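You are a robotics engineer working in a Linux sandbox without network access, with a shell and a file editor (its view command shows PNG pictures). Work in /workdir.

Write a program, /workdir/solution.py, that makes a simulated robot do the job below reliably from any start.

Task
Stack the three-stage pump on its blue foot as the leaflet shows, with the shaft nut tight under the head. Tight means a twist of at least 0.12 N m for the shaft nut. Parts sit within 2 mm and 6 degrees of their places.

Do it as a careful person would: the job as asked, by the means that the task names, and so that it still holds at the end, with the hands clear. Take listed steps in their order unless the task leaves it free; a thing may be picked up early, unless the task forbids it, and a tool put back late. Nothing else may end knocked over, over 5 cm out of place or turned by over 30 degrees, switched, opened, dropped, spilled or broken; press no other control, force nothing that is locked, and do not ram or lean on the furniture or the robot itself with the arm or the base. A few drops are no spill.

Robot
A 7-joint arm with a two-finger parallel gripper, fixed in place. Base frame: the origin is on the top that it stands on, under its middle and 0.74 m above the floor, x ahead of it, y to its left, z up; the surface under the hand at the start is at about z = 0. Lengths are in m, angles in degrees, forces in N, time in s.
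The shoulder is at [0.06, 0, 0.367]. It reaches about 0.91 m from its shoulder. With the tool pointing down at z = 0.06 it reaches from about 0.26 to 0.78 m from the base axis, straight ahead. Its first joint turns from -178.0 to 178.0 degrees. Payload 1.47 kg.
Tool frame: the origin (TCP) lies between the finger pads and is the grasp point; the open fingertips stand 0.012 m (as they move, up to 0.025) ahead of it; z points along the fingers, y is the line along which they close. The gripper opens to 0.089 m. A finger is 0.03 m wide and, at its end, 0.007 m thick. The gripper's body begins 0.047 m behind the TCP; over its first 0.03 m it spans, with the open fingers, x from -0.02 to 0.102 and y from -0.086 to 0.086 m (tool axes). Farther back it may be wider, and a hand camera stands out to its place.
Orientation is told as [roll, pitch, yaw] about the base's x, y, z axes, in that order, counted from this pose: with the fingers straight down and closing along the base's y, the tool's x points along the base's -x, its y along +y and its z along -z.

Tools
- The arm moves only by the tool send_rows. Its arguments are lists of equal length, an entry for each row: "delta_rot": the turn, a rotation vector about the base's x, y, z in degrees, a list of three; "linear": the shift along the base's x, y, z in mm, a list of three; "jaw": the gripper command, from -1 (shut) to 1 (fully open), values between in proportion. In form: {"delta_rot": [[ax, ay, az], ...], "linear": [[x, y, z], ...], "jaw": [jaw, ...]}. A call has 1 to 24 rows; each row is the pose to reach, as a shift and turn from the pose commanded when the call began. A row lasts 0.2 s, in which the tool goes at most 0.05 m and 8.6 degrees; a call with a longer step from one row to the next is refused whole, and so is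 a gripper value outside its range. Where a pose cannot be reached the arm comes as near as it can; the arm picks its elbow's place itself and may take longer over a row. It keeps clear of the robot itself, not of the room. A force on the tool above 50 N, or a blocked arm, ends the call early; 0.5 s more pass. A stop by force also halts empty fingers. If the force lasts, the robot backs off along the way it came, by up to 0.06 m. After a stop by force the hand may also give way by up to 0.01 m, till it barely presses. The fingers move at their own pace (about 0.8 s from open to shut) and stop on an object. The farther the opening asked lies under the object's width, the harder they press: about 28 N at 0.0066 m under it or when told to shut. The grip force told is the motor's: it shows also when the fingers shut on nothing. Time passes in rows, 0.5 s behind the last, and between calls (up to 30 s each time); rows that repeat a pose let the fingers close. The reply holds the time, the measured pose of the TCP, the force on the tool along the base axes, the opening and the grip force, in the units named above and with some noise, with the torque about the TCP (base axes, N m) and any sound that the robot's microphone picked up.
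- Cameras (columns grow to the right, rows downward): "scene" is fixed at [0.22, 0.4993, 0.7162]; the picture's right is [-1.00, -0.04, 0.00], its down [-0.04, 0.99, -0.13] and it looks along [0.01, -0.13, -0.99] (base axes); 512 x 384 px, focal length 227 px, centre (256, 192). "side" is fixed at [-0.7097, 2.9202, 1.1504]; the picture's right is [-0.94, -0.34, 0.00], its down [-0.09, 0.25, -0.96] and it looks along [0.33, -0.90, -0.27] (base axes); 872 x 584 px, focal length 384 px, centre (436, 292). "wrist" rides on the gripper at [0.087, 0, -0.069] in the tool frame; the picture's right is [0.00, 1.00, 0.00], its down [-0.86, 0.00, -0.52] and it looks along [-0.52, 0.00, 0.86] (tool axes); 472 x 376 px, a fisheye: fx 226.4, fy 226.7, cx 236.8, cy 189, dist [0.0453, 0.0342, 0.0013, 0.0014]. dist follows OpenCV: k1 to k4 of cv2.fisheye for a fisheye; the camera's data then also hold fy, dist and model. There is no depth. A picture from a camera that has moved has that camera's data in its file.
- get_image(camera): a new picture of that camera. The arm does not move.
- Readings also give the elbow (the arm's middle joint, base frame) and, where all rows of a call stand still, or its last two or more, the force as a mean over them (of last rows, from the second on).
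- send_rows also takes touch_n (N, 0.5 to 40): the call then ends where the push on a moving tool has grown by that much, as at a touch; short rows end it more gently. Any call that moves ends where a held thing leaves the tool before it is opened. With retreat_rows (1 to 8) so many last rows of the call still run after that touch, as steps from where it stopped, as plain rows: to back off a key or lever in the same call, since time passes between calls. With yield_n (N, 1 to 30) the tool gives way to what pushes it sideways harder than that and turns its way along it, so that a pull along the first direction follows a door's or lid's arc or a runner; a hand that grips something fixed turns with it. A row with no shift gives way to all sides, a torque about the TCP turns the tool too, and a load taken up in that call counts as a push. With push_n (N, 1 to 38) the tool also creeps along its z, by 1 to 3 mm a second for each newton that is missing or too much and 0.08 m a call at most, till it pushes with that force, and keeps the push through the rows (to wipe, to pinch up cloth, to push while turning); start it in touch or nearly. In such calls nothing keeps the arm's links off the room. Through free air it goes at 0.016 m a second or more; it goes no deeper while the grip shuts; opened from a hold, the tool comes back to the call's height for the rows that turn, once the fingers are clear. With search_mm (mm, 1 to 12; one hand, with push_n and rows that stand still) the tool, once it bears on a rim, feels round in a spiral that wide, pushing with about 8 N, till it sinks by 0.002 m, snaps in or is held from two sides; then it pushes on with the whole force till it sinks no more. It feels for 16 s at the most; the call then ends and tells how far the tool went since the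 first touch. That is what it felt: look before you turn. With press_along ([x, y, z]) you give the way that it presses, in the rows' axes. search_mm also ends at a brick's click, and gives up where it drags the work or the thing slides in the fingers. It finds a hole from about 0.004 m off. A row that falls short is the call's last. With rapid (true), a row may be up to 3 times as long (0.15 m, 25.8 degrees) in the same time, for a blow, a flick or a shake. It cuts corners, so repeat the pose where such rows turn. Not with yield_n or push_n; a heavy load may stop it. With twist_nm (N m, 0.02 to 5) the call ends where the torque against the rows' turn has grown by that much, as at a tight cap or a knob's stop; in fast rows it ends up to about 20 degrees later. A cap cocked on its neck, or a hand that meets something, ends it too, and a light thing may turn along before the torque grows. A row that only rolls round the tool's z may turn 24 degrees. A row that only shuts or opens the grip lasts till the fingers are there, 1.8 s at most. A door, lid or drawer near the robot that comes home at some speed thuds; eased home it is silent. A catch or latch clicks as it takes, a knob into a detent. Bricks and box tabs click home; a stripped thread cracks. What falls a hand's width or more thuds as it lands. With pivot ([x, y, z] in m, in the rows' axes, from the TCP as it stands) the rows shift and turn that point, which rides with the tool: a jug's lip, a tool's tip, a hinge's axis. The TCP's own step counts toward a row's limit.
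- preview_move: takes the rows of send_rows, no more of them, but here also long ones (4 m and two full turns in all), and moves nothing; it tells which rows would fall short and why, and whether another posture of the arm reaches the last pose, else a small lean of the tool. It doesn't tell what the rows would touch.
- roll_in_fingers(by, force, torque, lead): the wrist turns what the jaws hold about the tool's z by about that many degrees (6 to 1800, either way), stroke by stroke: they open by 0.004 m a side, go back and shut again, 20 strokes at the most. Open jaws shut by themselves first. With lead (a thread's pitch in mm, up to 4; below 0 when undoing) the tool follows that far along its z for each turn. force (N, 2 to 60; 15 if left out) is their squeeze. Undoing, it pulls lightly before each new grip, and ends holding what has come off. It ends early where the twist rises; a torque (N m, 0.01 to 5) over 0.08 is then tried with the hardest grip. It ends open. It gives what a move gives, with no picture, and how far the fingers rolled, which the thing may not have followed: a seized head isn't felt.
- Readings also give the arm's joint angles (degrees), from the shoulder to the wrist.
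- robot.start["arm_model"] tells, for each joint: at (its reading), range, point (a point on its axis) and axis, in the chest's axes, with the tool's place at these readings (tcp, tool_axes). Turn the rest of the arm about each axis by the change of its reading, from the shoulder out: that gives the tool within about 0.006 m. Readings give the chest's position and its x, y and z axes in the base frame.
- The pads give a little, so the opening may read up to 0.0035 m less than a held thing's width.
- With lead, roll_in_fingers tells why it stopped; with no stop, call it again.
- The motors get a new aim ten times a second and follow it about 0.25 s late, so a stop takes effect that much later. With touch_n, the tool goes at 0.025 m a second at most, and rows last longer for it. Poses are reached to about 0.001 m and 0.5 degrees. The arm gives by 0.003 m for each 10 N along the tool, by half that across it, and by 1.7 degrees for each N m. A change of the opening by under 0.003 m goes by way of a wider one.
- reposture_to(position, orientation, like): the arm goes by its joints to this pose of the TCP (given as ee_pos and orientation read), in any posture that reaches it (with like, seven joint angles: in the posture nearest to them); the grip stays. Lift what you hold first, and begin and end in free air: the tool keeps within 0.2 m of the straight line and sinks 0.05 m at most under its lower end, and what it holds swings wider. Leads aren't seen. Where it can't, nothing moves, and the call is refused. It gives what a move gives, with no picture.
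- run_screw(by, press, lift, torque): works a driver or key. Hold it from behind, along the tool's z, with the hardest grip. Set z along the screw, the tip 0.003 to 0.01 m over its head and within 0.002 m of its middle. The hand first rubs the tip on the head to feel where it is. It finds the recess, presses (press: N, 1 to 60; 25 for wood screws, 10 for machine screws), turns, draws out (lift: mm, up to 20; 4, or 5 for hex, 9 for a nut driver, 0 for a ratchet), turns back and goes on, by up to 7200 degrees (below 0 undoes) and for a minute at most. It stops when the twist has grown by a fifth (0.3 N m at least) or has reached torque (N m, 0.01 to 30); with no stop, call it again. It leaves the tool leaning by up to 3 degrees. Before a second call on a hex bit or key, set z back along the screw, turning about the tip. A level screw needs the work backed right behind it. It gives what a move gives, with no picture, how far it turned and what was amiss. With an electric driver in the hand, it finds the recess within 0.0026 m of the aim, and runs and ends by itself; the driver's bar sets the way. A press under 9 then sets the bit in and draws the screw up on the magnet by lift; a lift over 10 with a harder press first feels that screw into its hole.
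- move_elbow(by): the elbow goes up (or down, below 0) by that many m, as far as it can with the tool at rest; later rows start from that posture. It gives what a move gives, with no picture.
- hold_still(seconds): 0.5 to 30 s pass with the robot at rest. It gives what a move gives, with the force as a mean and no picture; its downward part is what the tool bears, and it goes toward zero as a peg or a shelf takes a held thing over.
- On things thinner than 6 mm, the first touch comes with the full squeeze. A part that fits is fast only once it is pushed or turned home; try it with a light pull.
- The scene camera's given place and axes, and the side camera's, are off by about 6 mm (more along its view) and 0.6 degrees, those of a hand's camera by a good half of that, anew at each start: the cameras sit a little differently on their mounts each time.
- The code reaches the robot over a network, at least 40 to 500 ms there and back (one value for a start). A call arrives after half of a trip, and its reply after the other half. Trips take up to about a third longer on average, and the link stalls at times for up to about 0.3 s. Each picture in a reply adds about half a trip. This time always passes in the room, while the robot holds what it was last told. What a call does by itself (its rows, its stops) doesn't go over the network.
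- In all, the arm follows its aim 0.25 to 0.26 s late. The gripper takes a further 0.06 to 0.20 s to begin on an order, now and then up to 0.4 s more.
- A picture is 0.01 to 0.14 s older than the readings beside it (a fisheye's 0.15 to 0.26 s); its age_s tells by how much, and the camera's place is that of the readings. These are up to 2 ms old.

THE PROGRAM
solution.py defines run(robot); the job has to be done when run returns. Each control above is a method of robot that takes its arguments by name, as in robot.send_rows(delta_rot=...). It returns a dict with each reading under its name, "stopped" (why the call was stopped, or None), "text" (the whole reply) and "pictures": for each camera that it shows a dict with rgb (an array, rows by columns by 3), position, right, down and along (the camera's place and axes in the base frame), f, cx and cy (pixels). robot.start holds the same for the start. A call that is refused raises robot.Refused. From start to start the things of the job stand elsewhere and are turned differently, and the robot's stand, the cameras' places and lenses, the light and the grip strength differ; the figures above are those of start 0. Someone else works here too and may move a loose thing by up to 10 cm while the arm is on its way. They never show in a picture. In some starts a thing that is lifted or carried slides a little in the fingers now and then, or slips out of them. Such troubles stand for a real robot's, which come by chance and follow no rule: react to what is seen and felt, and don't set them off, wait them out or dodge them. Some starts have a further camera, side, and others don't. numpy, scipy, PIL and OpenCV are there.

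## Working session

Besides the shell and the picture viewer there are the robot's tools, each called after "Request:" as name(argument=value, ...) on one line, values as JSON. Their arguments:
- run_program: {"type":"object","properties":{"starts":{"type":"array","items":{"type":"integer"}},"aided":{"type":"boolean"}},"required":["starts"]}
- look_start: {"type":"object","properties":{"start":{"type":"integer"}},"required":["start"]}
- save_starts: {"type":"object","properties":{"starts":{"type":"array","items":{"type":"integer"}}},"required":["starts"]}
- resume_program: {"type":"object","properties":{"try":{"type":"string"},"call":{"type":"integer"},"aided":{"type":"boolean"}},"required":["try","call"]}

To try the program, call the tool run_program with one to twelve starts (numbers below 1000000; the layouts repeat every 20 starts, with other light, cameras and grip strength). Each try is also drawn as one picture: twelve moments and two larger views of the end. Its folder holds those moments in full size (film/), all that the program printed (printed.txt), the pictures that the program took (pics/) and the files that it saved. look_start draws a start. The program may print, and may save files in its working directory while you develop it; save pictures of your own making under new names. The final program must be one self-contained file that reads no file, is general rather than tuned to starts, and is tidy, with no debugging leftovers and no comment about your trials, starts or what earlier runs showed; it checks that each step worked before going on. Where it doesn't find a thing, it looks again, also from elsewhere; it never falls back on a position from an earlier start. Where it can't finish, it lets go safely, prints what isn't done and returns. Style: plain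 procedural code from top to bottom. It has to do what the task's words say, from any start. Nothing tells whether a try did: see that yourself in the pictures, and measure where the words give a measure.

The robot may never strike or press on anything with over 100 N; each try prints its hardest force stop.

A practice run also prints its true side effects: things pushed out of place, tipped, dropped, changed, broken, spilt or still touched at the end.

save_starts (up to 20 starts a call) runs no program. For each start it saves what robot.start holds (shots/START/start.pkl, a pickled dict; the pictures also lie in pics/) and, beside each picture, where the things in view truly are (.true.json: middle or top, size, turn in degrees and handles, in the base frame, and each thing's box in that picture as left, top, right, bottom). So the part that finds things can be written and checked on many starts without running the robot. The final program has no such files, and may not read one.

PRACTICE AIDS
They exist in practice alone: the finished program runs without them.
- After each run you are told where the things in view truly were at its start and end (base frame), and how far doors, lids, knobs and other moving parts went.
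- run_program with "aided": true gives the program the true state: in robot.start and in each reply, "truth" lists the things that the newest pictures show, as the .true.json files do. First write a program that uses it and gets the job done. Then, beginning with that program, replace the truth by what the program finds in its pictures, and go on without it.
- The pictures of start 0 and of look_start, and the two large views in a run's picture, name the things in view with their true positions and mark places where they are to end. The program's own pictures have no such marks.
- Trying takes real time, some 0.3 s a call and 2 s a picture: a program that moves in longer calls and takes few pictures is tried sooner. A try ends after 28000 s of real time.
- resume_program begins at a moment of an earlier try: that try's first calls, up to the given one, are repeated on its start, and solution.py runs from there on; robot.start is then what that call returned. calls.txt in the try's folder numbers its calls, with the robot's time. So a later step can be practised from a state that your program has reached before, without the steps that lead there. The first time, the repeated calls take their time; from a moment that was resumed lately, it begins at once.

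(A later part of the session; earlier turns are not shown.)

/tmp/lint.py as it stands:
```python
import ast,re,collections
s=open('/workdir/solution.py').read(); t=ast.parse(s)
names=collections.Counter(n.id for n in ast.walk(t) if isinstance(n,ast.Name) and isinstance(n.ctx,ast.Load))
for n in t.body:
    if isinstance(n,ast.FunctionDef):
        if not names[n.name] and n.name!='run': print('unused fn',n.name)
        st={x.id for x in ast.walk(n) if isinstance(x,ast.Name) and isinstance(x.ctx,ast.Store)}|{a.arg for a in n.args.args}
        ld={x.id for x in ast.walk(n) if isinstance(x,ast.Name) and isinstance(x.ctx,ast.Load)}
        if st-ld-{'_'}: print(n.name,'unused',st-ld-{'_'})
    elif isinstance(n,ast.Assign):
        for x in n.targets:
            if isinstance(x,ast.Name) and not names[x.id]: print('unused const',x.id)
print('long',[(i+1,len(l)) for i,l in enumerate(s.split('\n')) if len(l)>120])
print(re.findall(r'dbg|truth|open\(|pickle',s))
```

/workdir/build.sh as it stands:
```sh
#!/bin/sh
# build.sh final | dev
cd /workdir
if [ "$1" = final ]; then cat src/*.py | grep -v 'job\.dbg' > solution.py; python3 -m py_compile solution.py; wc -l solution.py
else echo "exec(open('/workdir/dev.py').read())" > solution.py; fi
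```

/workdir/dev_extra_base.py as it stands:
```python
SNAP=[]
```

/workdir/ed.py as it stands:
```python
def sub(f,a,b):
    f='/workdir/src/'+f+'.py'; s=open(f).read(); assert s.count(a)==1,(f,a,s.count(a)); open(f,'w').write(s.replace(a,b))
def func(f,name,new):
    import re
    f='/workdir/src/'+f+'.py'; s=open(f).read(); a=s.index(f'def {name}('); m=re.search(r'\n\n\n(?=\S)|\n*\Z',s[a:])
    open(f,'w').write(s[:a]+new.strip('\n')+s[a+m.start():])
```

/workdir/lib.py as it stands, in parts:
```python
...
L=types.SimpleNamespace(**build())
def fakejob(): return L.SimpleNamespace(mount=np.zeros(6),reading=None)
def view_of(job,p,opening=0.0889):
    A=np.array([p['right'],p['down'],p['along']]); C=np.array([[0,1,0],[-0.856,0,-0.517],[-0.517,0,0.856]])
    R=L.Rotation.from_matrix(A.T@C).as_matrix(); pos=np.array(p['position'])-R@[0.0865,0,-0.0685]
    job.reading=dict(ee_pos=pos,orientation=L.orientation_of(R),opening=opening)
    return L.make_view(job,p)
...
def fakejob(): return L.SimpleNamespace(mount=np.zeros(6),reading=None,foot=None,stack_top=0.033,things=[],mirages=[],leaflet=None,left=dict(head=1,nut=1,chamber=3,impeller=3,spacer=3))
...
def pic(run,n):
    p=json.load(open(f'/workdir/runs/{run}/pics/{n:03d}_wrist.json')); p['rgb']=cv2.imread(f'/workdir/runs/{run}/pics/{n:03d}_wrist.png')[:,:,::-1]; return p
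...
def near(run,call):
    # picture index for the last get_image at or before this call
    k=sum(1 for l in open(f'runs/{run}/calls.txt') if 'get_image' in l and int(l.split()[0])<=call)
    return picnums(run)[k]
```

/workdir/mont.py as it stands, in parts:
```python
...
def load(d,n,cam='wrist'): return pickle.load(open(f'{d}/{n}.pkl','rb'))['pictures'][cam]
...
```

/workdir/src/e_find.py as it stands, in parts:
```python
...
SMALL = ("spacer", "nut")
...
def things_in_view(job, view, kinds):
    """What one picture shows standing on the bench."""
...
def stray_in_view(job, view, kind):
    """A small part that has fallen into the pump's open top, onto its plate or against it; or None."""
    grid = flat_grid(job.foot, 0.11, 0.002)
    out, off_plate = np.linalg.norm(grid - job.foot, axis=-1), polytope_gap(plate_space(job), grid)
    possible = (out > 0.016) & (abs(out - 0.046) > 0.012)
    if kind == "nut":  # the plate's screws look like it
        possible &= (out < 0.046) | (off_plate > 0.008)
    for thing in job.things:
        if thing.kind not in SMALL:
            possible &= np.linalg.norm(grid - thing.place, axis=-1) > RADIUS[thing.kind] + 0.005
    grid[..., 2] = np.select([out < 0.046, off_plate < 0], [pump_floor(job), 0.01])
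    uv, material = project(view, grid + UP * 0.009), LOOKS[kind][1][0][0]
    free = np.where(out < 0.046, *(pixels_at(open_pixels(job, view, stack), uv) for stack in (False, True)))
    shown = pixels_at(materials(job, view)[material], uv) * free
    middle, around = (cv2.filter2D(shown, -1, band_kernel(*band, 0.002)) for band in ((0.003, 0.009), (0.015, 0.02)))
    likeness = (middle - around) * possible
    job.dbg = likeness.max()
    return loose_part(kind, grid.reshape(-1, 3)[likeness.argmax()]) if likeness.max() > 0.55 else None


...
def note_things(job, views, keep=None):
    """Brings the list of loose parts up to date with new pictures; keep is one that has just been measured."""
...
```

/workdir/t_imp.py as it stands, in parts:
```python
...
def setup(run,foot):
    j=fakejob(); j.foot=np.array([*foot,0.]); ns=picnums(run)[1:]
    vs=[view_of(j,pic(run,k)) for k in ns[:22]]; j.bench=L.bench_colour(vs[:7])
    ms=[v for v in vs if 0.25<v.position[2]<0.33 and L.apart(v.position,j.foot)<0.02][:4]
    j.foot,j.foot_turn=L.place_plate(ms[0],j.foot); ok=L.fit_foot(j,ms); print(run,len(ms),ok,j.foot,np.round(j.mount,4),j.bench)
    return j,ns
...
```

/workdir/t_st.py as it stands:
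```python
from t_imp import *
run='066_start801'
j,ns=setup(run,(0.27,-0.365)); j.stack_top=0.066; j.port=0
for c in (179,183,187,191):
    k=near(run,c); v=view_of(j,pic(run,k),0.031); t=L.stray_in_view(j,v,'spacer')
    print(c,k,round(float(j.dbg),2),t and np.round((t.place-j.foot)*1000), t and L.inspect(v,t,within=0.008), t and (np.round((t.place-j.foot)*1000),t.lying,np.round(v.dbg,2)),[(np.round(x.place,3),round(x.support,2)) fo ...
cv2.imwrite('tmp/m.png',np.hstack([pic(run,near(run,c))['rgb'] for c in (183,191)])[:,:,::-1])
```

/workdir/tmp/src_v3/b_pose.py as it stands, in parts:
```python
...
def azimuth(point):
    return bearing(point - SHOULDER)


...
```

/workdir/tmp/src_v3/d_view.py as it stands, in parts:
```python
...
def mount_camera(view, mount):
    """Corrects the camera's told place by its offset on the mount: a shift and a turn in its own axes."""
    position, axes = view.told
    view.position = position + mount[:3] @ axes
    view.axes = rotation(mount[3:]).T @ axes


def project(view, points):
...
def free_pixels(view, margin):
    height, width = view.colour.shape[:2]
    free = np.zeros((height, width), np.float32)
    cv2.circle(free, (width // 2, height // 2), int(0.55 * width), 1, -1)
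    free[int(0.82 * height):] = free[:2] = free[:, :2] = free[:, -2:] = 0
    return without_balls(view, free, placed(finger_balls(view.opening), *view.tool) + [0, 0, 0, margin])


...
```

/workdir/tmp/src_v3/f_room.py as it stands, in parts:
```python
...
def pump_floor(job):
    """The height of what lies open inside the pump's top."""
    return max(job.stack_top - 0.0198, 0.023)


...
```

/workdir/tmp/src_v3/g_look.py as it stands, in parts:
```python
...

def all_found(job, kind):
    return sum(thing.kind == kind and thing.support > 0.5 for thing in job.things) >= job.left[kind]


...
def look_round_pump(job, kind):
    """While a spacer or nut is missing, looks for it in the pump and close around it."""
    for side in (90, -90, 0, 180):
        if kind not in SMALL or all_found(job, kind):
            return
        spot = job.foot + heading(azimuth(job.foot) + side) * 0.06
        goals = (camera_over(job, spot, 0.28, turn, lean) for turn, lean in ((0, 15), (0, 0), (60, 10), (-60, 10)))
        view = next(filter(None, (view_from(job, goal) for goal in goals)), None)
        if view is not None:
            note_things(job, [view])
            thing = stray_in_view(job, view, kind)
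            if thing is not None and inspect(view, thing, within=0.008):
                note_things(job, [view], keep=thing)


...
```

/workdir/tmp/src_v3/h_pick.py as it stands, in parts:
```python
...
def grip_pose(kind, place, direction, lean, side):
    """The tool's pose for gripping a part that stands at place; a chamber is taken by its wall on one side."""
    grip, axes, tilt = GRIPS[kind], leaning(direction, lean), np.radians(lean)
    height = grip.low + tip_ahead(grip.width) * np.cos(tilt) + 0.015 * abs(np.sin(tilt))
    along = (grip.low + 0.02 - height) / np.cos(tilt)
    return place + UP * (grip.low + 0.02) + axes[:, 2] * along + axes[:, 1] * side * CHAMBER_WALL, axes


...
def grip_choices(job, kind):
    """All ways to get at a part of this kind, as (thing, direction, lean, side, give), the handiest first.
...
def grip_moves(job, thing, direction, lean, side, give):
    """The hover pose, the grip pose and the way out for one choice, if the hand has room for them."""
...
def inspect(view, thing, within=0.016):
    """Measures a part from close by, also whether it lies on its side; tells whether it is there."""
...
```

View /workdir/tmp/m.png

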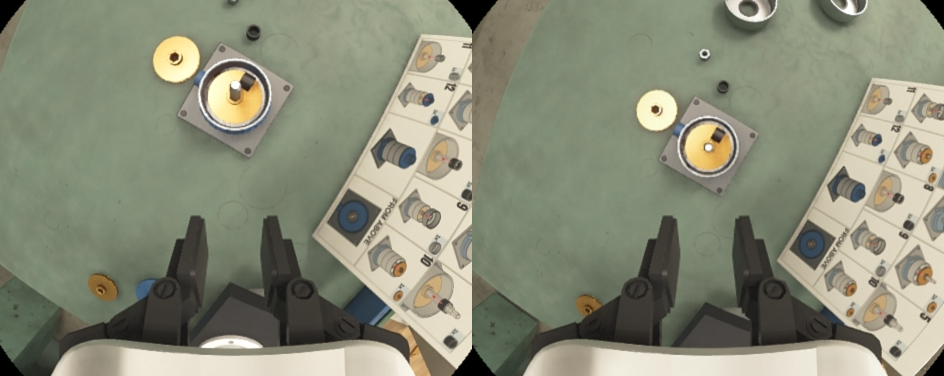

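```bash
cd /workdir; cat > tmp/e3.py <<'EOF'
from ed import *
sub('e_find','''        if thing.kind not in SMALL:
            possible &=''','''        if thing.kind not in SMALL or thing.support > 3:
            possible &=''')
sub('e_find','''    job.dbg = likeness.max()
''','''    job.dbg = likeness.max()
    likeness += (out < 0.046) & (likeness > 0.55)  # one in the pump comes first
''')
sub('g_look','''def all_found(job, kind):
    return sum(thing.kind == kind and thing.support > 0.5 for thing in job.things) >= job.left[kind]''',
'''def all_found(job, kind, support=0.5):
    return sum(thing.kind == kind and thing.support > support for thing in job.things) >= job.left[kind]''')
sub('g_look','''    """While a spacer or nut is missing, looks for it in the pump and close around it."""
    for side in (90, -90, 0, 180):
        if kind not in SMALL or all_found(job, kind):''','''    """While a spacer or nut is missing or has shown only once, looks for it in the pump and close around it."""
    for side in (90, -90, 0, 180):
        if kind not in SMALL or all_found(job, kind, support=1.0):''')
sub('g_look','''            thing = stray_in_view(job, view, kind)
''','''            thing = None if all_found(job, kind, support=1.0) else stray_in_view(job, view, kind)
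''')
EOF
PYTHONPATH=/workdir python3 tmp/e3.py; python3 t_st.py | cut -c1-200
cat > t_st2.py <<'EOF'
from t_imp import *
import time
run='066_start801'
j,n=pickle.load(open(f'runs/{run}/snap_noplan.pkl','rb'))
v=view_of(fakejob(),pic(run,near(run,183)),0.031); L.mount_camera(v,j.mount); v.free=L.free_pixels(v,0.001)
t=L.stray_in_view(j,v,'spacer'); print(L.inspect(v,t,within=0.008),np.round((t.place-j.foot)*1000),t.lying,v.dbg)
L.note_things(j,[v],keep=t); print([(x.kind,np.round(x.place,3).tolist(),round(float(x.support),1)) for x in j.things if x.kind=='spacer'])
n=0
for c in L.grip_choices(j,'spacer'):
    if c[0] is t:
        m=next(L.grip_moves(j,*c),None); print(np.round(c[1:],3),m is not None); n+=1
        if n>24: break
EOF
python3 t_st2.py
```

```text
066_start801 4 True [ 0.27023938 -0.3646721   0.        ] [ 1.100e-03 -2.000e-04 -1.600e-03 -1.003e-01  3.331e-01  3.110e-02] [0.12128972 0.04788321 4.974824  ]
179 213 0.75 [ -4. -20.  46.] True (array([ -4., -23.,  46.]), np.float64(0.0), array([0.56, 1.43])) [(array([ 0.3  , -0.466,  0.   ]), np.float32(1.0))]
183 217 0.76 [  30. -100.    0.] True (array([  31., -101.,    0.]), np.float64(108.0), array([0.53, 0.81])) [(array([ 0.301, -0.467,  0.   ]), np.float32(1.0))]
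187 222 0.74 [ -4. -20.  46.] True (array([ -4., -23.,  46.]), np.float64(0.0), array([0.61, 1.44])) [(array([ 0.3  , -0.466,  0.   ]), np.float32(1.0))]
191 226 0.75 [  30. -106.    0.] True (array([  31., -102.,    0.]), np.float64(102.0), array([0.61, 0.66])) [(array([ 0.102, -0.076,  0.   ]), np.float32(0.59)), (array([ 0.181, -0.717,  0.   ]), np.
True [  30. -102.    0.] 108.0 (np.float64(0.5249061135495973), np.float64(0.8128688984698026))
[('spacer', [0.301, -0.466, 0.0], 10.0)]
[-72.  45.   0.   0.] False
[-72. -20.   0.   0.] True
[-72.   0.   0.   0.] True
[108.  45.   0.   0.] False
[108. -20.   0.   0.] False
[108.   0.   0.   0.] False
[18. 45.  0.  0.] True
[-57.  45.   0.   0.] False
[-72.  20.   0.   0.] False
[-87.  45.   0.   0.] False
[ 3. 45.  0.  0.] False
[-162.   45.    0.    0.] False
[ 18. -20.   0.   0.] False
[33. 45.  0.  0.] True
[-57. -20.   0.   0.] True
[-42.  45.   0.   0.] False
[-12.  45.   0.   0.] False
[-87. -20.   0.   0.] True
[-147.   45.    0.    0.] False
[-102.   45.    0.    0.] False
[  3. -20.   0.   0.] True
[-162.  -20.    0.    0.] True
[18.  0.  0.  0.] False
[ 33. -20.   0.   0.] False
[-57.   0.   0.   0.] True
```

```bash
cd /workdir; sed -i 's/near(run,183)/near(run,179)/' t_st2.py; python3 t_st2.py | head -16; cp dev_extra_base.py dev_extra.py; ./build.sh final; python3 /tmp/lint.py; cp solution.py tmp/final_v4.py; rm -rf tmp/src_v4; cp -r src tmp/src_v4
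```

```text
True [ -4. -23.  46.] 0.0 (np.float64(0.5651392660263324), np.float64(1.4261816813391814))
[('spacer', [0.267, -0.387, 0.046], 9.0), ('spacer', [0.3, -0.466, 0.0], 1.0)]
[-99.338  12.      0.      0.   ] False
[-99.338 -12.      0.      0.   ] False
[-99.338  20.      0.      0.   ] False
[-99.338 -20.      0.      0.   ] False
[80.662 12.     0.     0.   ] False
[ 80.662 -12.      0.      0.   ] False
[80.662 20.     0.     0.   ] False
[ 80.662 -20.      0.      0.   ] False
[-9.9338e+01  1.2000e+01  0.0000e+00  2.0000e-03] False
[-9.9338e+01 -1.2000e+01  0.0000e+00  2.0000e-03] False
[-9.9338e+01  2.0000e+01  0.0000e+00  2.0000e-03] False
[-9.9338e+01 -2.0000e+01  0.0000e+00  2.0000e-03] False
[8.0662e+01 1.2000e+01 0.0000e+00 2.0000e-03] False
[ 8.0662e+01 -1.2000e+01  0.0000e+00  2.0000e-03] False
1620 solution.py
long []
[]
```

```bash
cd /workdir; cat >> t_st2.py <<'EOF'
print('---')
for c in L.grip_choices(j,'spacer'):
    if c[0] is t:
        p,A=L.grip_pose('spacer',t.place,*c[1:4]); 
        m=next(L.grip_moves(j,*c),None)
        if m is not None: print('OK',np.round(c[1:],3).tolist())
print(j.stack_top,L.pump_floor(j),L.azimuth(j.foot))
EOF
python3 t_st2.py | sed -n '/---/,$p'
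```

```text
---
OK [-99.338, -12.0, 0.0, 0.004]
OK [-99.338, -20.0, 0.0, 0.004]
OK [80.662, 12.0, 0.0, 0.004]
OK [80.662, 20.0, 0.0, 0.004]
OK [-99.338, -12.0, 0.0, 0.007]
OK [-99.338, -20.0, 0.0, 0.007]
OK [80.662, 12.0, 0.0, 0.007]
OK [80.662, 20.0, 0.0, 0.007]
OK [-99.338, -12.0, 0.0, 0.012]
OK [-99.338, -20.0, 0.0, 0.012]
OK [80.662, 12.0, 0.0, 0.012]
OK [80.662, 20.0, 0.0, 0.012]
0.066 0.046200000000000005 -60.03435181355895
```

Request:
run_program(starts=[900,901,902,903,906,908,910,911,912,914,915,919], aided=false)

```text
start 900: the program ran to its end; ended at 1018 s after 513 calls; force stops 0; side effects: none; picture: runs/067_start900/film.png
truly, at the start (base frame, m): shaft spacer middle [0.441, 0.343, 0.008], turned -147.0 degrees; stage chamber middle [0.149, 0.392, 0.019], turned -137.0 degrees; stage impeller middle [0.484, 0.272, 0.008], turned 98.0 degrees; shaft spacer middle [0.348, 0.634, 0.008], turned 90.0 degrees; stage chamber middle [0.475, 0.578, 0.019], turned 128.0 degrees; stage impeller middle [0.278, -0.054, 0.008], turned -73.0 degrees; shaft spacer middle [0.404, 0.4, 0.008], turned 31.0 degrees; stage chamber middle [0.31, 0.408, 0.019], turned -153.0 degrees; stage impeller middle [0.457, 0.152, 0.008], turned -159.0 degrees; pump head middle [0.192, 0.127, 0.019], turned 67.0 degrees; shaft nut middle [0.362, -0.077, 0.008], turned -78.0 degrees
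truly, at the end (base frame, m): stage chamber middle [0.329, 0.265, 0.079], turned 161.0 degrees; stage impeller middle [0.33, 0.265, 0.047], turned 149.0 degrees; stage chamber middle [0.329, 0.265, 0.111], turned 87.0 degrees; stage impeller middle [0.33, 0.265, 0.111], turned -32.0 degrees; stage chamber middle [0.33, 0.265, 0.047], turned 161.0 degrees; stage impeller middle [0.33, 0.265, 0.079], turned -94.0 degrees; pump head middle [0.329, 0.265, 0.143], turned 9.0 degrees; shaft nut middle [0.33, 0.265, 0.126], turned -79.0 degrees; leaflet middle [0.648, 0.286, 0.133], turned -92.0 degrees

start 901: the program ran to its end; ended at 994 s after 592 calls; force stops 0; side effects: none; picture: runs/067_start901/film.png
truly, at the start (base frame, m): shaft spacer middle [0.311, -0.272, 0.008], turned -7.0 degrees; stage chamber middle [0.16, -0.548, 0.019], turned 90.0 degrees; stage impeller middle [0.381, -0.375, 0.008], turned 83.0 degrees; shaft spacer middle [0.301, -0.468, 0.008], turned -143.0 degrees; stage chamber middle [0.2, -0.759, 0.019], turned -98.0 degrees; stage impeller middle [0.156, -0.437, 0.008], turned -73.0 degrees; shaft spacer middle [0.362, -0.215, 0.008], turned 111.0 degrees; stage chamber middle [0.339, -0.626, 0.019], turned 106.0 degrees; stage impeller middle [0.331, 0.092, 0.008], turned -92.0 degrees; pump head middle [0.219, 0.03, 0.019], turned 82.0 degrees; shaft nut middle [0.358, -0.502, 0.008], turned -133.0 degrees
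truly, at the end (base frame, m): stage chamber middle [0.271, -0.365, 0.047], turned 109.0 degrees; stage impeller middle [0.27, -0.365, 0.079], turned 86.0 degrees; stage chamber middle [0.271, -0.365, 0.111], turned -83.0 degrees; stage impeller middle [0.27, -0.365, 0.047], turned -31.0 degrees; stage chamber middle [0.271, -0.365, 0.079], turned 111.0 degrees; stage impeller middle [0.27, -0.365, 0.111], turned -90.0 degrees; pump head middle [0.27, -0.365, 0.143], turned 109.0 degrees; shaft nut middle [0.27, -0.365, 0.126], turned -124.0 degrees; leaflet middle [-0.045, -0.458, 0.133], turned 93.0 degrees

start 902: the program ran to its end; ended at 956 s after 487 calls; force stops 0; side effects: none; picture: runs/067_start902/film.png
truly, at the start (base frame, m): shaft spacer middle [0.466, 0.015, 0.008], turned 20.0 degrees; stage chamber middle [0.49, 0.115, 0.019], turned -42.0 degrees; stage impeller middle [0.42, -0.275, 0.008], turned -76.0 degrees; shaft spacer middle [0.419, 0.048, 0.008], turned 122.0 degrees; stage chamber middle [0.417, 0.238, 0.019], turned 31.0 degrees; stage impeller middle [0.65, 0.009, 0.008], turned 1.0 degrees; shaft spacer middle [0.609, 0.091, 0.008], turned 30.0 degrees; stage chamber middle [0.284, -0.115, 0.019], turned 161.0 degrees; stage impeller middle [0.715, -0.102, 0.008], turned -149.0 degrees; pump head middle [0.6, -0.427, 0.019], turned 94.0 degrees; shaft nut middle [0.546, -0.261, 0.008], turned -98.0 degrees
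truly, at the end (base frame, m): stage chamber middle [0.541, -0.074, 0.047], turned -65.0 degrees; stage chamber middle [0.541, -0.075, 0.079], turned -13.0 degrees; stage chamber middle [0.542, -0.075, 0.111], turned -118.0 degrees; stage impeller middle [0.541, -0.074, 0.111], turned -106.0 degrees; pump head middle [0.541, -0.075, 0.143], turned 122.0 degrees; shaft nut middle [0.541, -0.074, 0.126], turned -135.0 degrees; leaflet middle [0.728, 0.177, 0.133], turned -47.0 degrees

start 903: the program ran to its end; ended at 1006 s after 490 calls; force stops 0; side effects: none; picture: runs/067_start903/film.png
truly, at the start (base frame, m): shaft spacer middle [0.591, 0.16, 0.008], turned -77.0 degrees; stage chamber middle [0.275, 0.346, 0.019], turned -54.0 degrees; stage impeller middle [0.487, 0.141, 0.008], turned -153.0 degrees; shaft spacer middle [0.274, 0.498, 0.008], turned -169.0 degrees; stage chamber middle [0.079, 0.307, 0.019], turned 125.0 degrees; stage impeller middle [0.449, 0.46, 0.008], turned 82.0 degrees; shaft spacer middle [0.727, 0.257, 0.008], turned 118.0 degrees; stage chamber middle [0.306, 0.108, 0.019], turned 109.0 degrees; stage impeller middle [0.65, 0.289, 0.008], turned -90.0 degrees; pump head middle [0.748, 0.436, 0.019], turned 118.0 degrees; shaft nut middle [0.613, 0.216, 0.008], turned 147.0 degrees
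truly, at the end (base frame, m): stage chamber middle [0.435, 0.33, 0.047], turned -71.0 degrees; stage chamber middle [0.435, 0.33, 0.111], turned 37.0 degrees; stage chamber middle [0.435, 0.33, 0.079], turned -171.0 degrees; stage impeller middle [0.435, 0.33, 0.111], turned -62.0 degrees; pump head middle [0.435, 0.33, 0.143], turned 127.0 degrees; shaft nut middle [0.435, 0.33, 0.126], turned 155.0 degrees; leaflet middle [0.498, 0.633, 0.133], turned -2.0 degrees

start 906: the program ran to its end; ended at 1012 s after 579 calls; force stops 0; side effects: none; picture: runs/067_start906/film.png
truly, at the start (base frame, m): shaft spacer middle [0.447, 0.138, 0.008], turned 164.0 degrees; stage chamber middle [0.53, 0.085, 0.019], turned 141.0 degrees; stage impeller middle [0.48, -0.347, 0.008], turned -49.0 degrees; shaft spacer middle [0.418, 0.063, 0.008], turned -89.0 degrees; stage chamber middle [0.269, 0.126, 0.019], turned 120.0 degrees; stage impeller middle [0.755, -0.158, 0.008], turned 83.0 degrees; shaft spacer middle [0.653, -0.108, 0.008], turned 176.0 degrees; stage chamber middle [0.383, -0.224, 0.019], turned 108.0 degrees; stage impeller middle [0.579, -0.181, 0.008], turned -27.0 degrees; pump head middle [0.629, -0.299, 0.019], turned 145.0 degrees; shaft nut middle [0.322, 0.01, 0.008], turned 121.0 degrees; leaflet middle [0.692, 0.16, 0.133], turned -47.0 degrees
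truly, at the end (base frame, m): stage chamber middle [0.47, -0.074, 0.047], turned 118.0 degrees; stage chamber middle [0.47, -0.074, 0.111], turned 3.0 degrees; stage impeller middle [0.47, -0.074, 0.111], turned 74.0 degrees; stage chamber middle [0.47, -0.075, 0.079], turned 133.0 degrees; pump head middle [0.471, -0.074, 0.143], turned 162.0 degrees; shaft nut middle [0.47, -0.074, 0.126], turned 46.0 degrees

start 908: the program ran to its end; ended at 808 s after 473 calls; force stops 0; side effects: none; picture: runs/067_start908/film.png
truly, at the start (base frame, m): shaft spacer middle [0.482, 0.427, 0.008], turned 89.0 degrees; stage chamber middle [0.297, 0.41, 0.019], turned 103.0 degrees; stage impeller middle [0.416, 0.138, 0.008], turned -34.0 degrees; shaft spacer middle [0.673, 0.284, 0.008], turned -1.0 degrees; stage chamber middle [0.172, 0.454, 0.019], turned -84.0 degrees; stage impeller middle [0.596, 0.222, 0.008], turned -176.0 degrees; shaft spacer middle [0.692, 0.161, 0.008], turned -29.0 degrees; stage chamber middle [0.172, 0.195, 0.019], turned 67.0 degrees; stage impeller middle [0.766, 0.265, 0.008], turned 171.0 degrees; pump head middle [0.768, 0.432, 0.019], turned -24.0 degrees; shaft nut middle [0.558, 0.374, 0.008], turned 129.0 degrees
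truly, at the end (base frame, m): stage chamber middle [0.435, 0.33, 0.047], turned 83.0 degrees; stage chamber middle [0.435, 0.33, 0.079], turned -119.0 degrees; stage chamber middle [0.435, 0.33, 0.111], turned -26.0 degrees; stage impeller middle [0.435, 0.33, 0.111], turned 178.0 degrees; pump head middle [0.435, 0.33, 0.143], turned -15.0 degrees; shaft nut middle [0.435, 0.33, 0.126], turned 36.0 degrees; leaflet middle [0.512, 0.635, 0.133], turned -5.0 degrees

start 910: the program ran to its end; ended at 867 s after 511 calls; force stops 0; side effects: none; picture: runs/067_start910/film.png
truly, at the start (base frame, m): shaft spacer middle [0.351, 0.275, 0.008], turned 133.0 degrees; stage chamber middle [0.253, -0.112, 0.019], turned 143.0 degrees; stage impeller middle [0.314, -0.236, 0.008], turned -111.0 degrees; shaft spacer middle [0.472, 0.154, 0.008], turned -9.0 degrees; stage chamber middle [0.349, 0.448, 0.019], turned 76.0 degrees; stage impeller middle [0.557, -0.006, 0.008], turned -130.0 degrees; shaft spacer middle [0.277, 0.128, 0.008], turned -67.0 degrees; stage chamber middle [0.178, 0.252, 0.019], turned -10.0 degrees; stage impeller middle [0.733, -0.068, 0.008], turned -10.0 degrees; pump head middle [0.576, -0.259, 0.019], turned -51.0 degrees; shaft nut middle [0.603, 0.068, 0.008], turned -179.0 degrees; leaflet middle [0.623, 0.278, 0.133], turned -49.0 degrees
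truly, at the end (base frame, m): stage chamber middle [0.4, 0.067, 0.079], turned -145.0 degrees; stage impeller middle [0.399, 0.067, 0.111], turned -46.0 degrees; stage chamber middle [0.4, 0.068, 0.047], turned -17.0 degrees; stage chamber middle [0.4, 0.067, 0.111], turned -80.0 degrees; pump head middle [0.4, 0.067, 0.143], turned -73.0 degrees; shaft nut middle [0.399, 0.067, 0.126], turned -173.0 degrees; leaflet middle [0.623, 0.278, 0.133], turned -49.0 degrees

start 911: the program ran to its end; ended at 913 s after 516 calls; force stops 0; side effects: none; picture: runs/067_start911/film.png
truly, at the start (base frame, m): shaft spacer middle [0.235, -0.046, 0.008], turned -4.0 degrees; stage chamber middle [0.461, 0.131, 0.019], turned -163.0 degrees; stage impeller middle [0.594, 0.06, 0.008], turned 63.0 degrees; shaft spacer middle [0.385, 0.064, 0.008], turned 150.0 degrees; stage chamber middle [0.224, 0.181, 0.019], turned 85.0 degrees; stage impeller middle [0.614, -0.125, 0.008], turned -87.0 degrees; shaft spacer middle [0.526, -0.308, 0.008], turned 139.0 degrees; stage chamber middle [0.333, -0.017, 0.019], turned -59.0 degrees; stage impeller middle [0.726, -0.226, 0.008], turned -78.0 degrees; pump head middle [0.558, -0.399, 0.019], turned -62.0 degrees; shaft nut middle [0.446, -0.15, 0.008], turned -128.0 degrees
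truly, at the end (base frame, m): stage chamber middle [0.506, -0.039, 0.047], turned 173.0 degrees; stage chamber middle [0.506, -0.039, 0.111], turned -42.0 degrees; stage chamber middle [0.506, -0.039, 0.079], turned -116.0 degrees; stage impeller middle [0.506, -0.039, 0.111], turned -49.0 degrees; pump head middle [0.506, -0.039, 0.143], turned -28.0 degrees; shaft nut middle [0.506, -0.039, 0.126], turned -132.0 degrees; leaflet middle [0.744, 0.16, 0.133], turned -40.0 degrees

start 912: the program ran to its end; ended at 853 s after 490 calls; force stops 0; side effects: none; picture: runs/067_start912/film.png
truly, at the start (base frame, m): shaft spacer middle [0.357, 0.112, 0.008], turned 92.0 degrees; stage chamber middle [0.242, 0.455, 0.019], turned -179.0 degrees; stage impeller middle [0.501, 0.47, 0.008], turned -92.0 degrees; shaft spacer middle [0.37, 0.206, 0.008], turned 31.0 degrees; stage chamber middle [0.104, 0.437, 0.019], turned 147.0 degrees; stage impeller middle [0.759, 0.391, 0.008], turned 95.0 degrees; shaft spacer middle [0.204, 0.164, 0.008], turned 114.0 degrees; stage chamber middle [0.108, 0.251, 0.019], turned 27.0 degrees; stage impeller middle [0.626, 0.347, 0.008], turned 133.0 degrees; pump head middle [0.785, 0.24, 0.019], turned -137.0 degrees; shaft nut middle [0.249, 0.369, 0.008], turned -79.0 degrees
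truly, at the end (base frame, m): stage chamber middle [0.385, 0.33, 0.047], turned 156.0 degrees; stage chamber middle [0.386, 0.33, 0.079], turned 107.0 degrees; stage impeller middle [0.385, 0.33, 0.111], turned 119.0 degrees; stage chamber middle [0.386, 0.33, 0.111], turned 67.0 degrees; pump head middle [0.386, 0.33, 0.143], turned -109.0 degrees; shaft nut middle [0.385, 0.33, 0.126], turned -140.0 degrees; leaflet middle [0.41, 0.641, 0.133], turned -2.0 degrees

start 914: the program ran to its end; ended at 899 s after 505 calls; force stops 0; side effects: none; picture: runs/067_start914/film.png
truly, at the start (base frame, m): shaft spacer middle [0.193, -0.192, 0.008], turned -83.0 degrees; stage chamber middle [0.465, 0.018, 0.019], turned 75.0 degrees; stage impeller middle [0.606, -0.083, 0.008], turned -114.0 degrees; shaft spacer middle [0.347, -0.101, 0.008], turned 129.0 degrees; stage chamber middle [0.193, 0.103, 0.019], turned 162.0 degrees; stage impeller middle [0.765, -0.363, 0.008], turned -45.0 degrees; shaft spacer middle [0.306, -0.225, 0.008], turned -133.0 degrees; stage chamber middle [0.242, -0.046, 0.019], turned -15.0 degrees; stage impeller middle [0.747, -0.19, 0.008], turned 106.0 degrees; pump head middle [0.652, -0.435, 0.019], turned -13.0 degrees; shaft nut middle [0.552, -0.394, 0.008], turned 22.0 degrees; leaflet middle [0.651, 0.106, 0.133], turned -46.0 degrees
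truly, at the end (base frame, m): stage chamber middle [0.471, -0.145, 0.047], turned 53.0 degrees; stage chamber middle [0.471, -0.146, 0.111], turned 16.0 degrees; stage impeller middle [0.47, -0.145, 0.111], turned -46.0 degrees; stage chamber middle [0.471, -0.145, 0.079], turned -106.0 degrees; pump head middle [0.471, -0.146, 0.143], turned 9.0 degrees; shaft nut middle [0.47, -0.145, 0.126], turned -125.0 degrees; leaflet middle [0.651, 0.106, 0.133], turned -46.0 degrees

start 915: the program ran to its end; ended at 950 s after 513 calls; force stops 0; side effects: none; picture: runs/067_start915/film.png
truly, at the start (base frame, m): shaft spacer middle [0.288, 0.285, 0.008], turned 0.0 degrees; stage chamber middle [0.215, 0.385, 0.019], turned 111.0 degrees; stage impeller middle [0.342, 0.456, 0.008], turned -177.0 degrees; shaft spacer middle [0.454, 0.229, 0.008], turned 141.0 degrees; stage chamber middle [0.278, 0.109, 0.019], turned -31.0 degrees; stage impeller middle [0.59, 0.387, 0.008], turned -150.0 degrees; shaft spacer middle [0.49, 0.293, 0.008], turned -39.0 degrees; stage chamber middle [0.185, 0.243, 0.019], turned 5.0 degrees; stage impeller middle [0.557, 0.085, 0.008], turned 42.0 degrees; pump head middle [0.736, 0.355, 0.019], turned -113.0 degrees; shaft nut middle [0.784, 0.229, 0.008], turned 134.0 degrees; leaflet middle [0.344, 0.629, 0.133], turned 0.0 degrees
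truly, at the end (base frame, m): stage chamber middle [0.385, 0.33, 0.047], turned 88.0 degrees; stage chamber middle [0.385, 0.33, 0.111], turned -87.0 degrees; stage chamber middle [0.385, 0.33, 0.079], turned -73.0 degrees; stage impeller middle [0.385, 0.33, 0.111], turned 57.0 degrees; pump head middle [0.385, 0.33, 0.143], turned -96.0 degrees; shaft nut middle [0.385, 0.33, 0.126], turned 94.0 degrees; leaflet middle [0.344, 0.629, 0.133], turned 0.0 degrees

start 919: the program ran to its end; ended at 655 s after 404 calls; force stops 0; side effects: none; picture: runs/067_start919/film.png
truly, at the start (base frame, m): shaft spacer middle [0.555, -0.166, 0.008], turned -138.0 degrees; stage chamber middle [0.392, -0.126, 0.019], turned 157.0 degrees; stage impeller middle [0.399, -0.48, 0.008], turned 1.0 degrees; shaft spacer middle [0.26, -0.226, 0.008], turned -155.0 degrees; stage chamber middle [0.402, 0.023, 0.019], turned 65.0 degrees; stage impeller middle [0.299, -0.698, 0.008], turned -94.0 degrees; shaft spacer middle [0.366, -0.574, 0.008], turned -45.0 degrees; stage chamber middle [0.193, -0.103, 0.019], turned -69.0 degrees; stage impeller middle [0.146, -0.412, 0.008], turned -117.0 degrees; pump head middle [0.176, -0.579, 0.019], turned -161.0 degrees; shaft nut middle [0.48, -0.381, 0.008], turned 71.0 degrees
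truly, at the end (base frame, m): stage chamber middle [0.33, -0.335, 0.047], turned 154.0 degrees; stage impeller middle [0.33, -0.335, 0.079], turned -29.0 degrees; shaft spacer middle [0.287, -0.139, 0.008], turned -160.0 degrees; stage chamber middle [0.33, -0.336, 0.079], turned -19.0 degrees; stage impeller middle [0.299, -0.698, 0.008], turned -94.0 degrees; stage chamber middle [0.193, -0.103, 0.019], turned -69.0 degrees; pump head middle [0.176, -0.579, 0.019], turned -161.0 degrees; shaft nut middle [0.48, -0.381, 0.008], turned 71.0 degrees; leaflet middle [0.64, -0.417, 0.133], turned -89.0 degrees
Stopped: the spacer could not be put on. Not put on: spacer, chamber, impeller, nut, head.
```

```bash
cd /workdir; ls runs/067_start919 | head; tail -n +270 runs/067_start919/calls.txt | cut -c1-150 | awk '{printf "%s\n",$0}' | grep -v preview | head -130 | cut -c1-110
```

```text
calls.txt
film
film.png
pics
printed.txt
solution.py
270 467.0 s send_rows
271 468.9 s send_rows
272 470.7 s send_rows
274 474.6 s send_rows
275 476.0 s hold_still
276 476.3 s get_image
277 477.6 s send_rows
278 478.7 s send_rows
279 479.7 s send_rows
280 484.0 s send_rows
281 486.6 s send_rows
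282 489.5 s send_rows
283 491.4 s send_rows
284 492.8 s send_rows
285 496.5 s send_rows
287 498.5 s send_rows
288 500.1 s send_rows
289 501.9 s send_rows
290 502.9 s send_rows
291 504.3 s hold_still
292 504.6 s get_image
294 506.9 s send_rows
295 509.1 s send_rows
296 510.7 s reposture_to
297 514.7 s send_rows
298 516.0 s hold_still
299 516.4 s get_image
300 519.0 s send_rows
301 520.4 s hold_still
302 520.7 s get_image
303 523.1 s send_rows
304 524.5 s hold_still
305 524.8 s get_image
306 527.8 s send_rows
307 529.2 s hold_still
308 529.5 s get_image
309 532.1 s send_rows
310 533.5 s hold_still
311 533.8 s get_image
312 536.3 s send_rows
313 537.6 s hold_still
314 537.9 s get_image
315 540.6 s send_rows
316 541.9 s hold_still
317 542.3 s get_image
318 544.9 s send_rows
319 546.3 s hold_still
320 546.7 s get_image
321 549.1 s send_rows
322 550.4 s hold_still
323 550.8 s get_image
324 552.6 s send_rows
325 554.0 s send_rows
326 555.4 s hold_still
327 555.8 s get_image
329 560.5 s send_rows
330 562.2 s send_rows
331 563.8 s send_rows
332 569.5 s send_rows
333 571.9 s send_rows
334 573.2 s hold_still
335 573.6 s get_image
337 575.9 s send_rows
338 577.3 s hold_still
339 577.6 s get_image
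341 580.6 s send_rows
342 582.0 s hold_still
343 582.4 s get_image
345 586.7 s send_rows
346 588.0 s hold_still
347 588.4 s get_image
349 591.8 s send_rows
350 593.1 s hold_still
351 593.5 s get_image
353 596.4 s send_rows
354 597.7 s hold_still
355 598.0 s get_image
357 600.7 s send_rows
358 602.0 s hold_still
359 602.4 s get_image
361 605.1 s send_rows
362 606.4 s hold_still
363 606.8 s get_image
365 609.6 s send_rows
366 611.0 s hold_still
367 611.3 s get_image
369 614.2 s send_rows
370 615.6 s hold_still
371 615.9 s get_image
373 618.8 s send_rows
374 620.2 s hold_still
375 620.5 s get_image
377 623.2 s send_rows
378 624.5 s hold_still
379 624.9 s get_image
381 627.5 s send_rows
382 628.8 s hold_still
383 629.2 s get_image
385 632.0 s send_rows
386 633.4 s hold_still
387 633.7 s get_image
389 636.4 s send_rows
390 637.7 s hold_still
391 638.1 s get_image
393 640.9 s send_rows
394 642.3 s hold_still
395 642.6 s get_image
397 645.5 s send_rows
398 646.9 s hold_still
399 647.2 s get_image
401 650.1 s send_rows
402 651.4 s hold_still
403 651.8 s get_image
404 655.0 s send_rows
```

View /workdir/runs/067_start919/film.png

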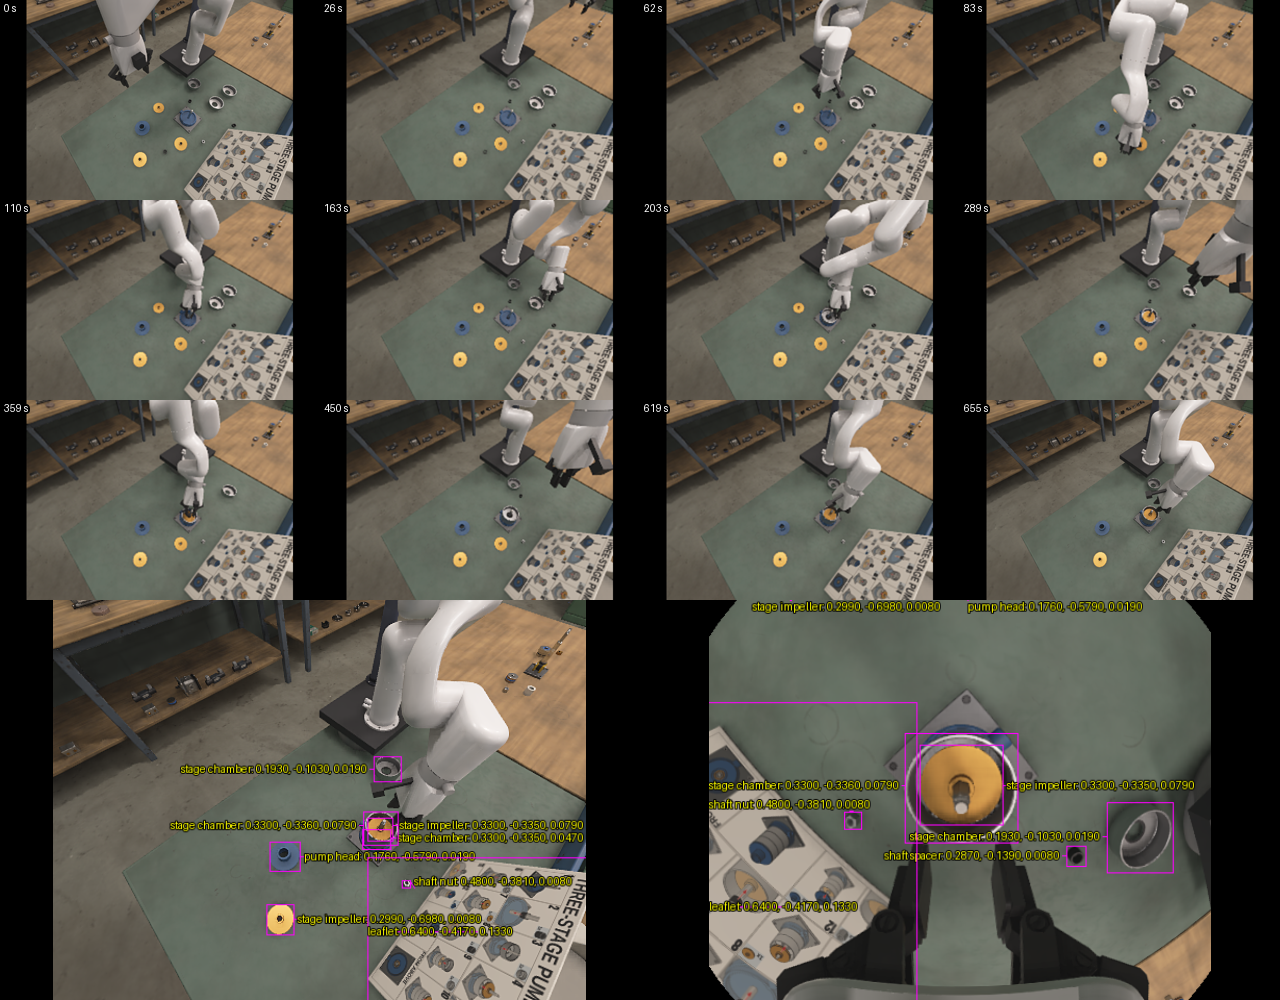

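```bash
cd /workdir; cat > t_919.py <<'EOF'
from t_imp import *
run='067_start919'
j,ns=setup(run,(0.33,-0.335)); j.stack_top=0.098; j.port=0
ims=[]
for c in (292,299,302,305,308,311,314,317,320,323,327,335,339,343,347,403):
    k=near(run,c); v=view_of(j,pic(run,k),0.031); t=L.stray_in_view(j,v,'spacer')
    print(c,k,np.round(v.position,2),round(float(j.dbg),2),t and np.round((t.place-j.foot)*1000), t and L.inspect(v,t,within=0.008), t and (np.round((t.place-j.foot)*1000),t.lying,np.round(v.dbg,2)),[(np.round(x.place[:2],3).tolist(),round(float(x.support),2)) for x in L.things_in_view(j,v,['spacer'])])
    if c in (327,335,339):
        im=v.lens['rgb'].copy()
        if t: cv2.circle(im,L.project(v,t.place+L.UP*0.008).round().astype(int).tolist(),12,(255,0,0),1)
        ims.append(im)
cv2.imwrite('tmp/m.png',np.hstack(ims)[:,:,::-1])
EOF
python3 t_919.py | cut -c1-230
```

```text
067_start919 4 True [ 0.32978267 -0.33417809  0.        ] [-0.0007 -0.0051 -0.0017  0.2537  0.3018  0.0782] [0.09147207 0.00956881 4.7176147 ]
292 336 [ 0.26 -0.33  0.29] 0.36 None None None [([0.287, -0.14], 0.96)]
299 343 [ 0.22 -0.59  0.45] 0.2 None None None []
302 346 [ 0.41 -0.5   0.45] 0.08 None None None []
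305 349 [ 0.57 -0.35  0.45] 0.07 None None None []
308 353 [ 0.65 -0.16  0.45] 0.51 None None None []
311 356 [0.67 0.05 0.46] 0.0 None None None []
314 359 [0.62 0.26 0.45] 0.0 None None None []
317 362 [0.5  0.43 0.45] 0.0 None None None []
320 365 [0.32 0.56 0.45] 0.0 None None None []
323 368 [0.11 0.61 0.45] 0.0 None None None []
327 372 [-0.1   0.59  0.45] 0.0 None None None []
335 381 [ 0.38 -0.3   0.28] 0.33 None None None []
339 385 [ 0.29 -0.37  0.28] 0.54 None None None [([0.286, -0.139], 0.9)]
343 389 [ 0.37 -0.38  0.28] 0.7 [18. 28. 78.] True (array([16., 31., 78.]), np.float64(150.0), array([0.16, 0.46])) []
347 394 [ 0.3  -0.38  0.24] 0.41 None None None [([0.286, -0.138], 0.92)]
403 452 [ 0.29 -0.38  0.24] 0.44 None None None [([0.287, -0.137], 0.87)]
```

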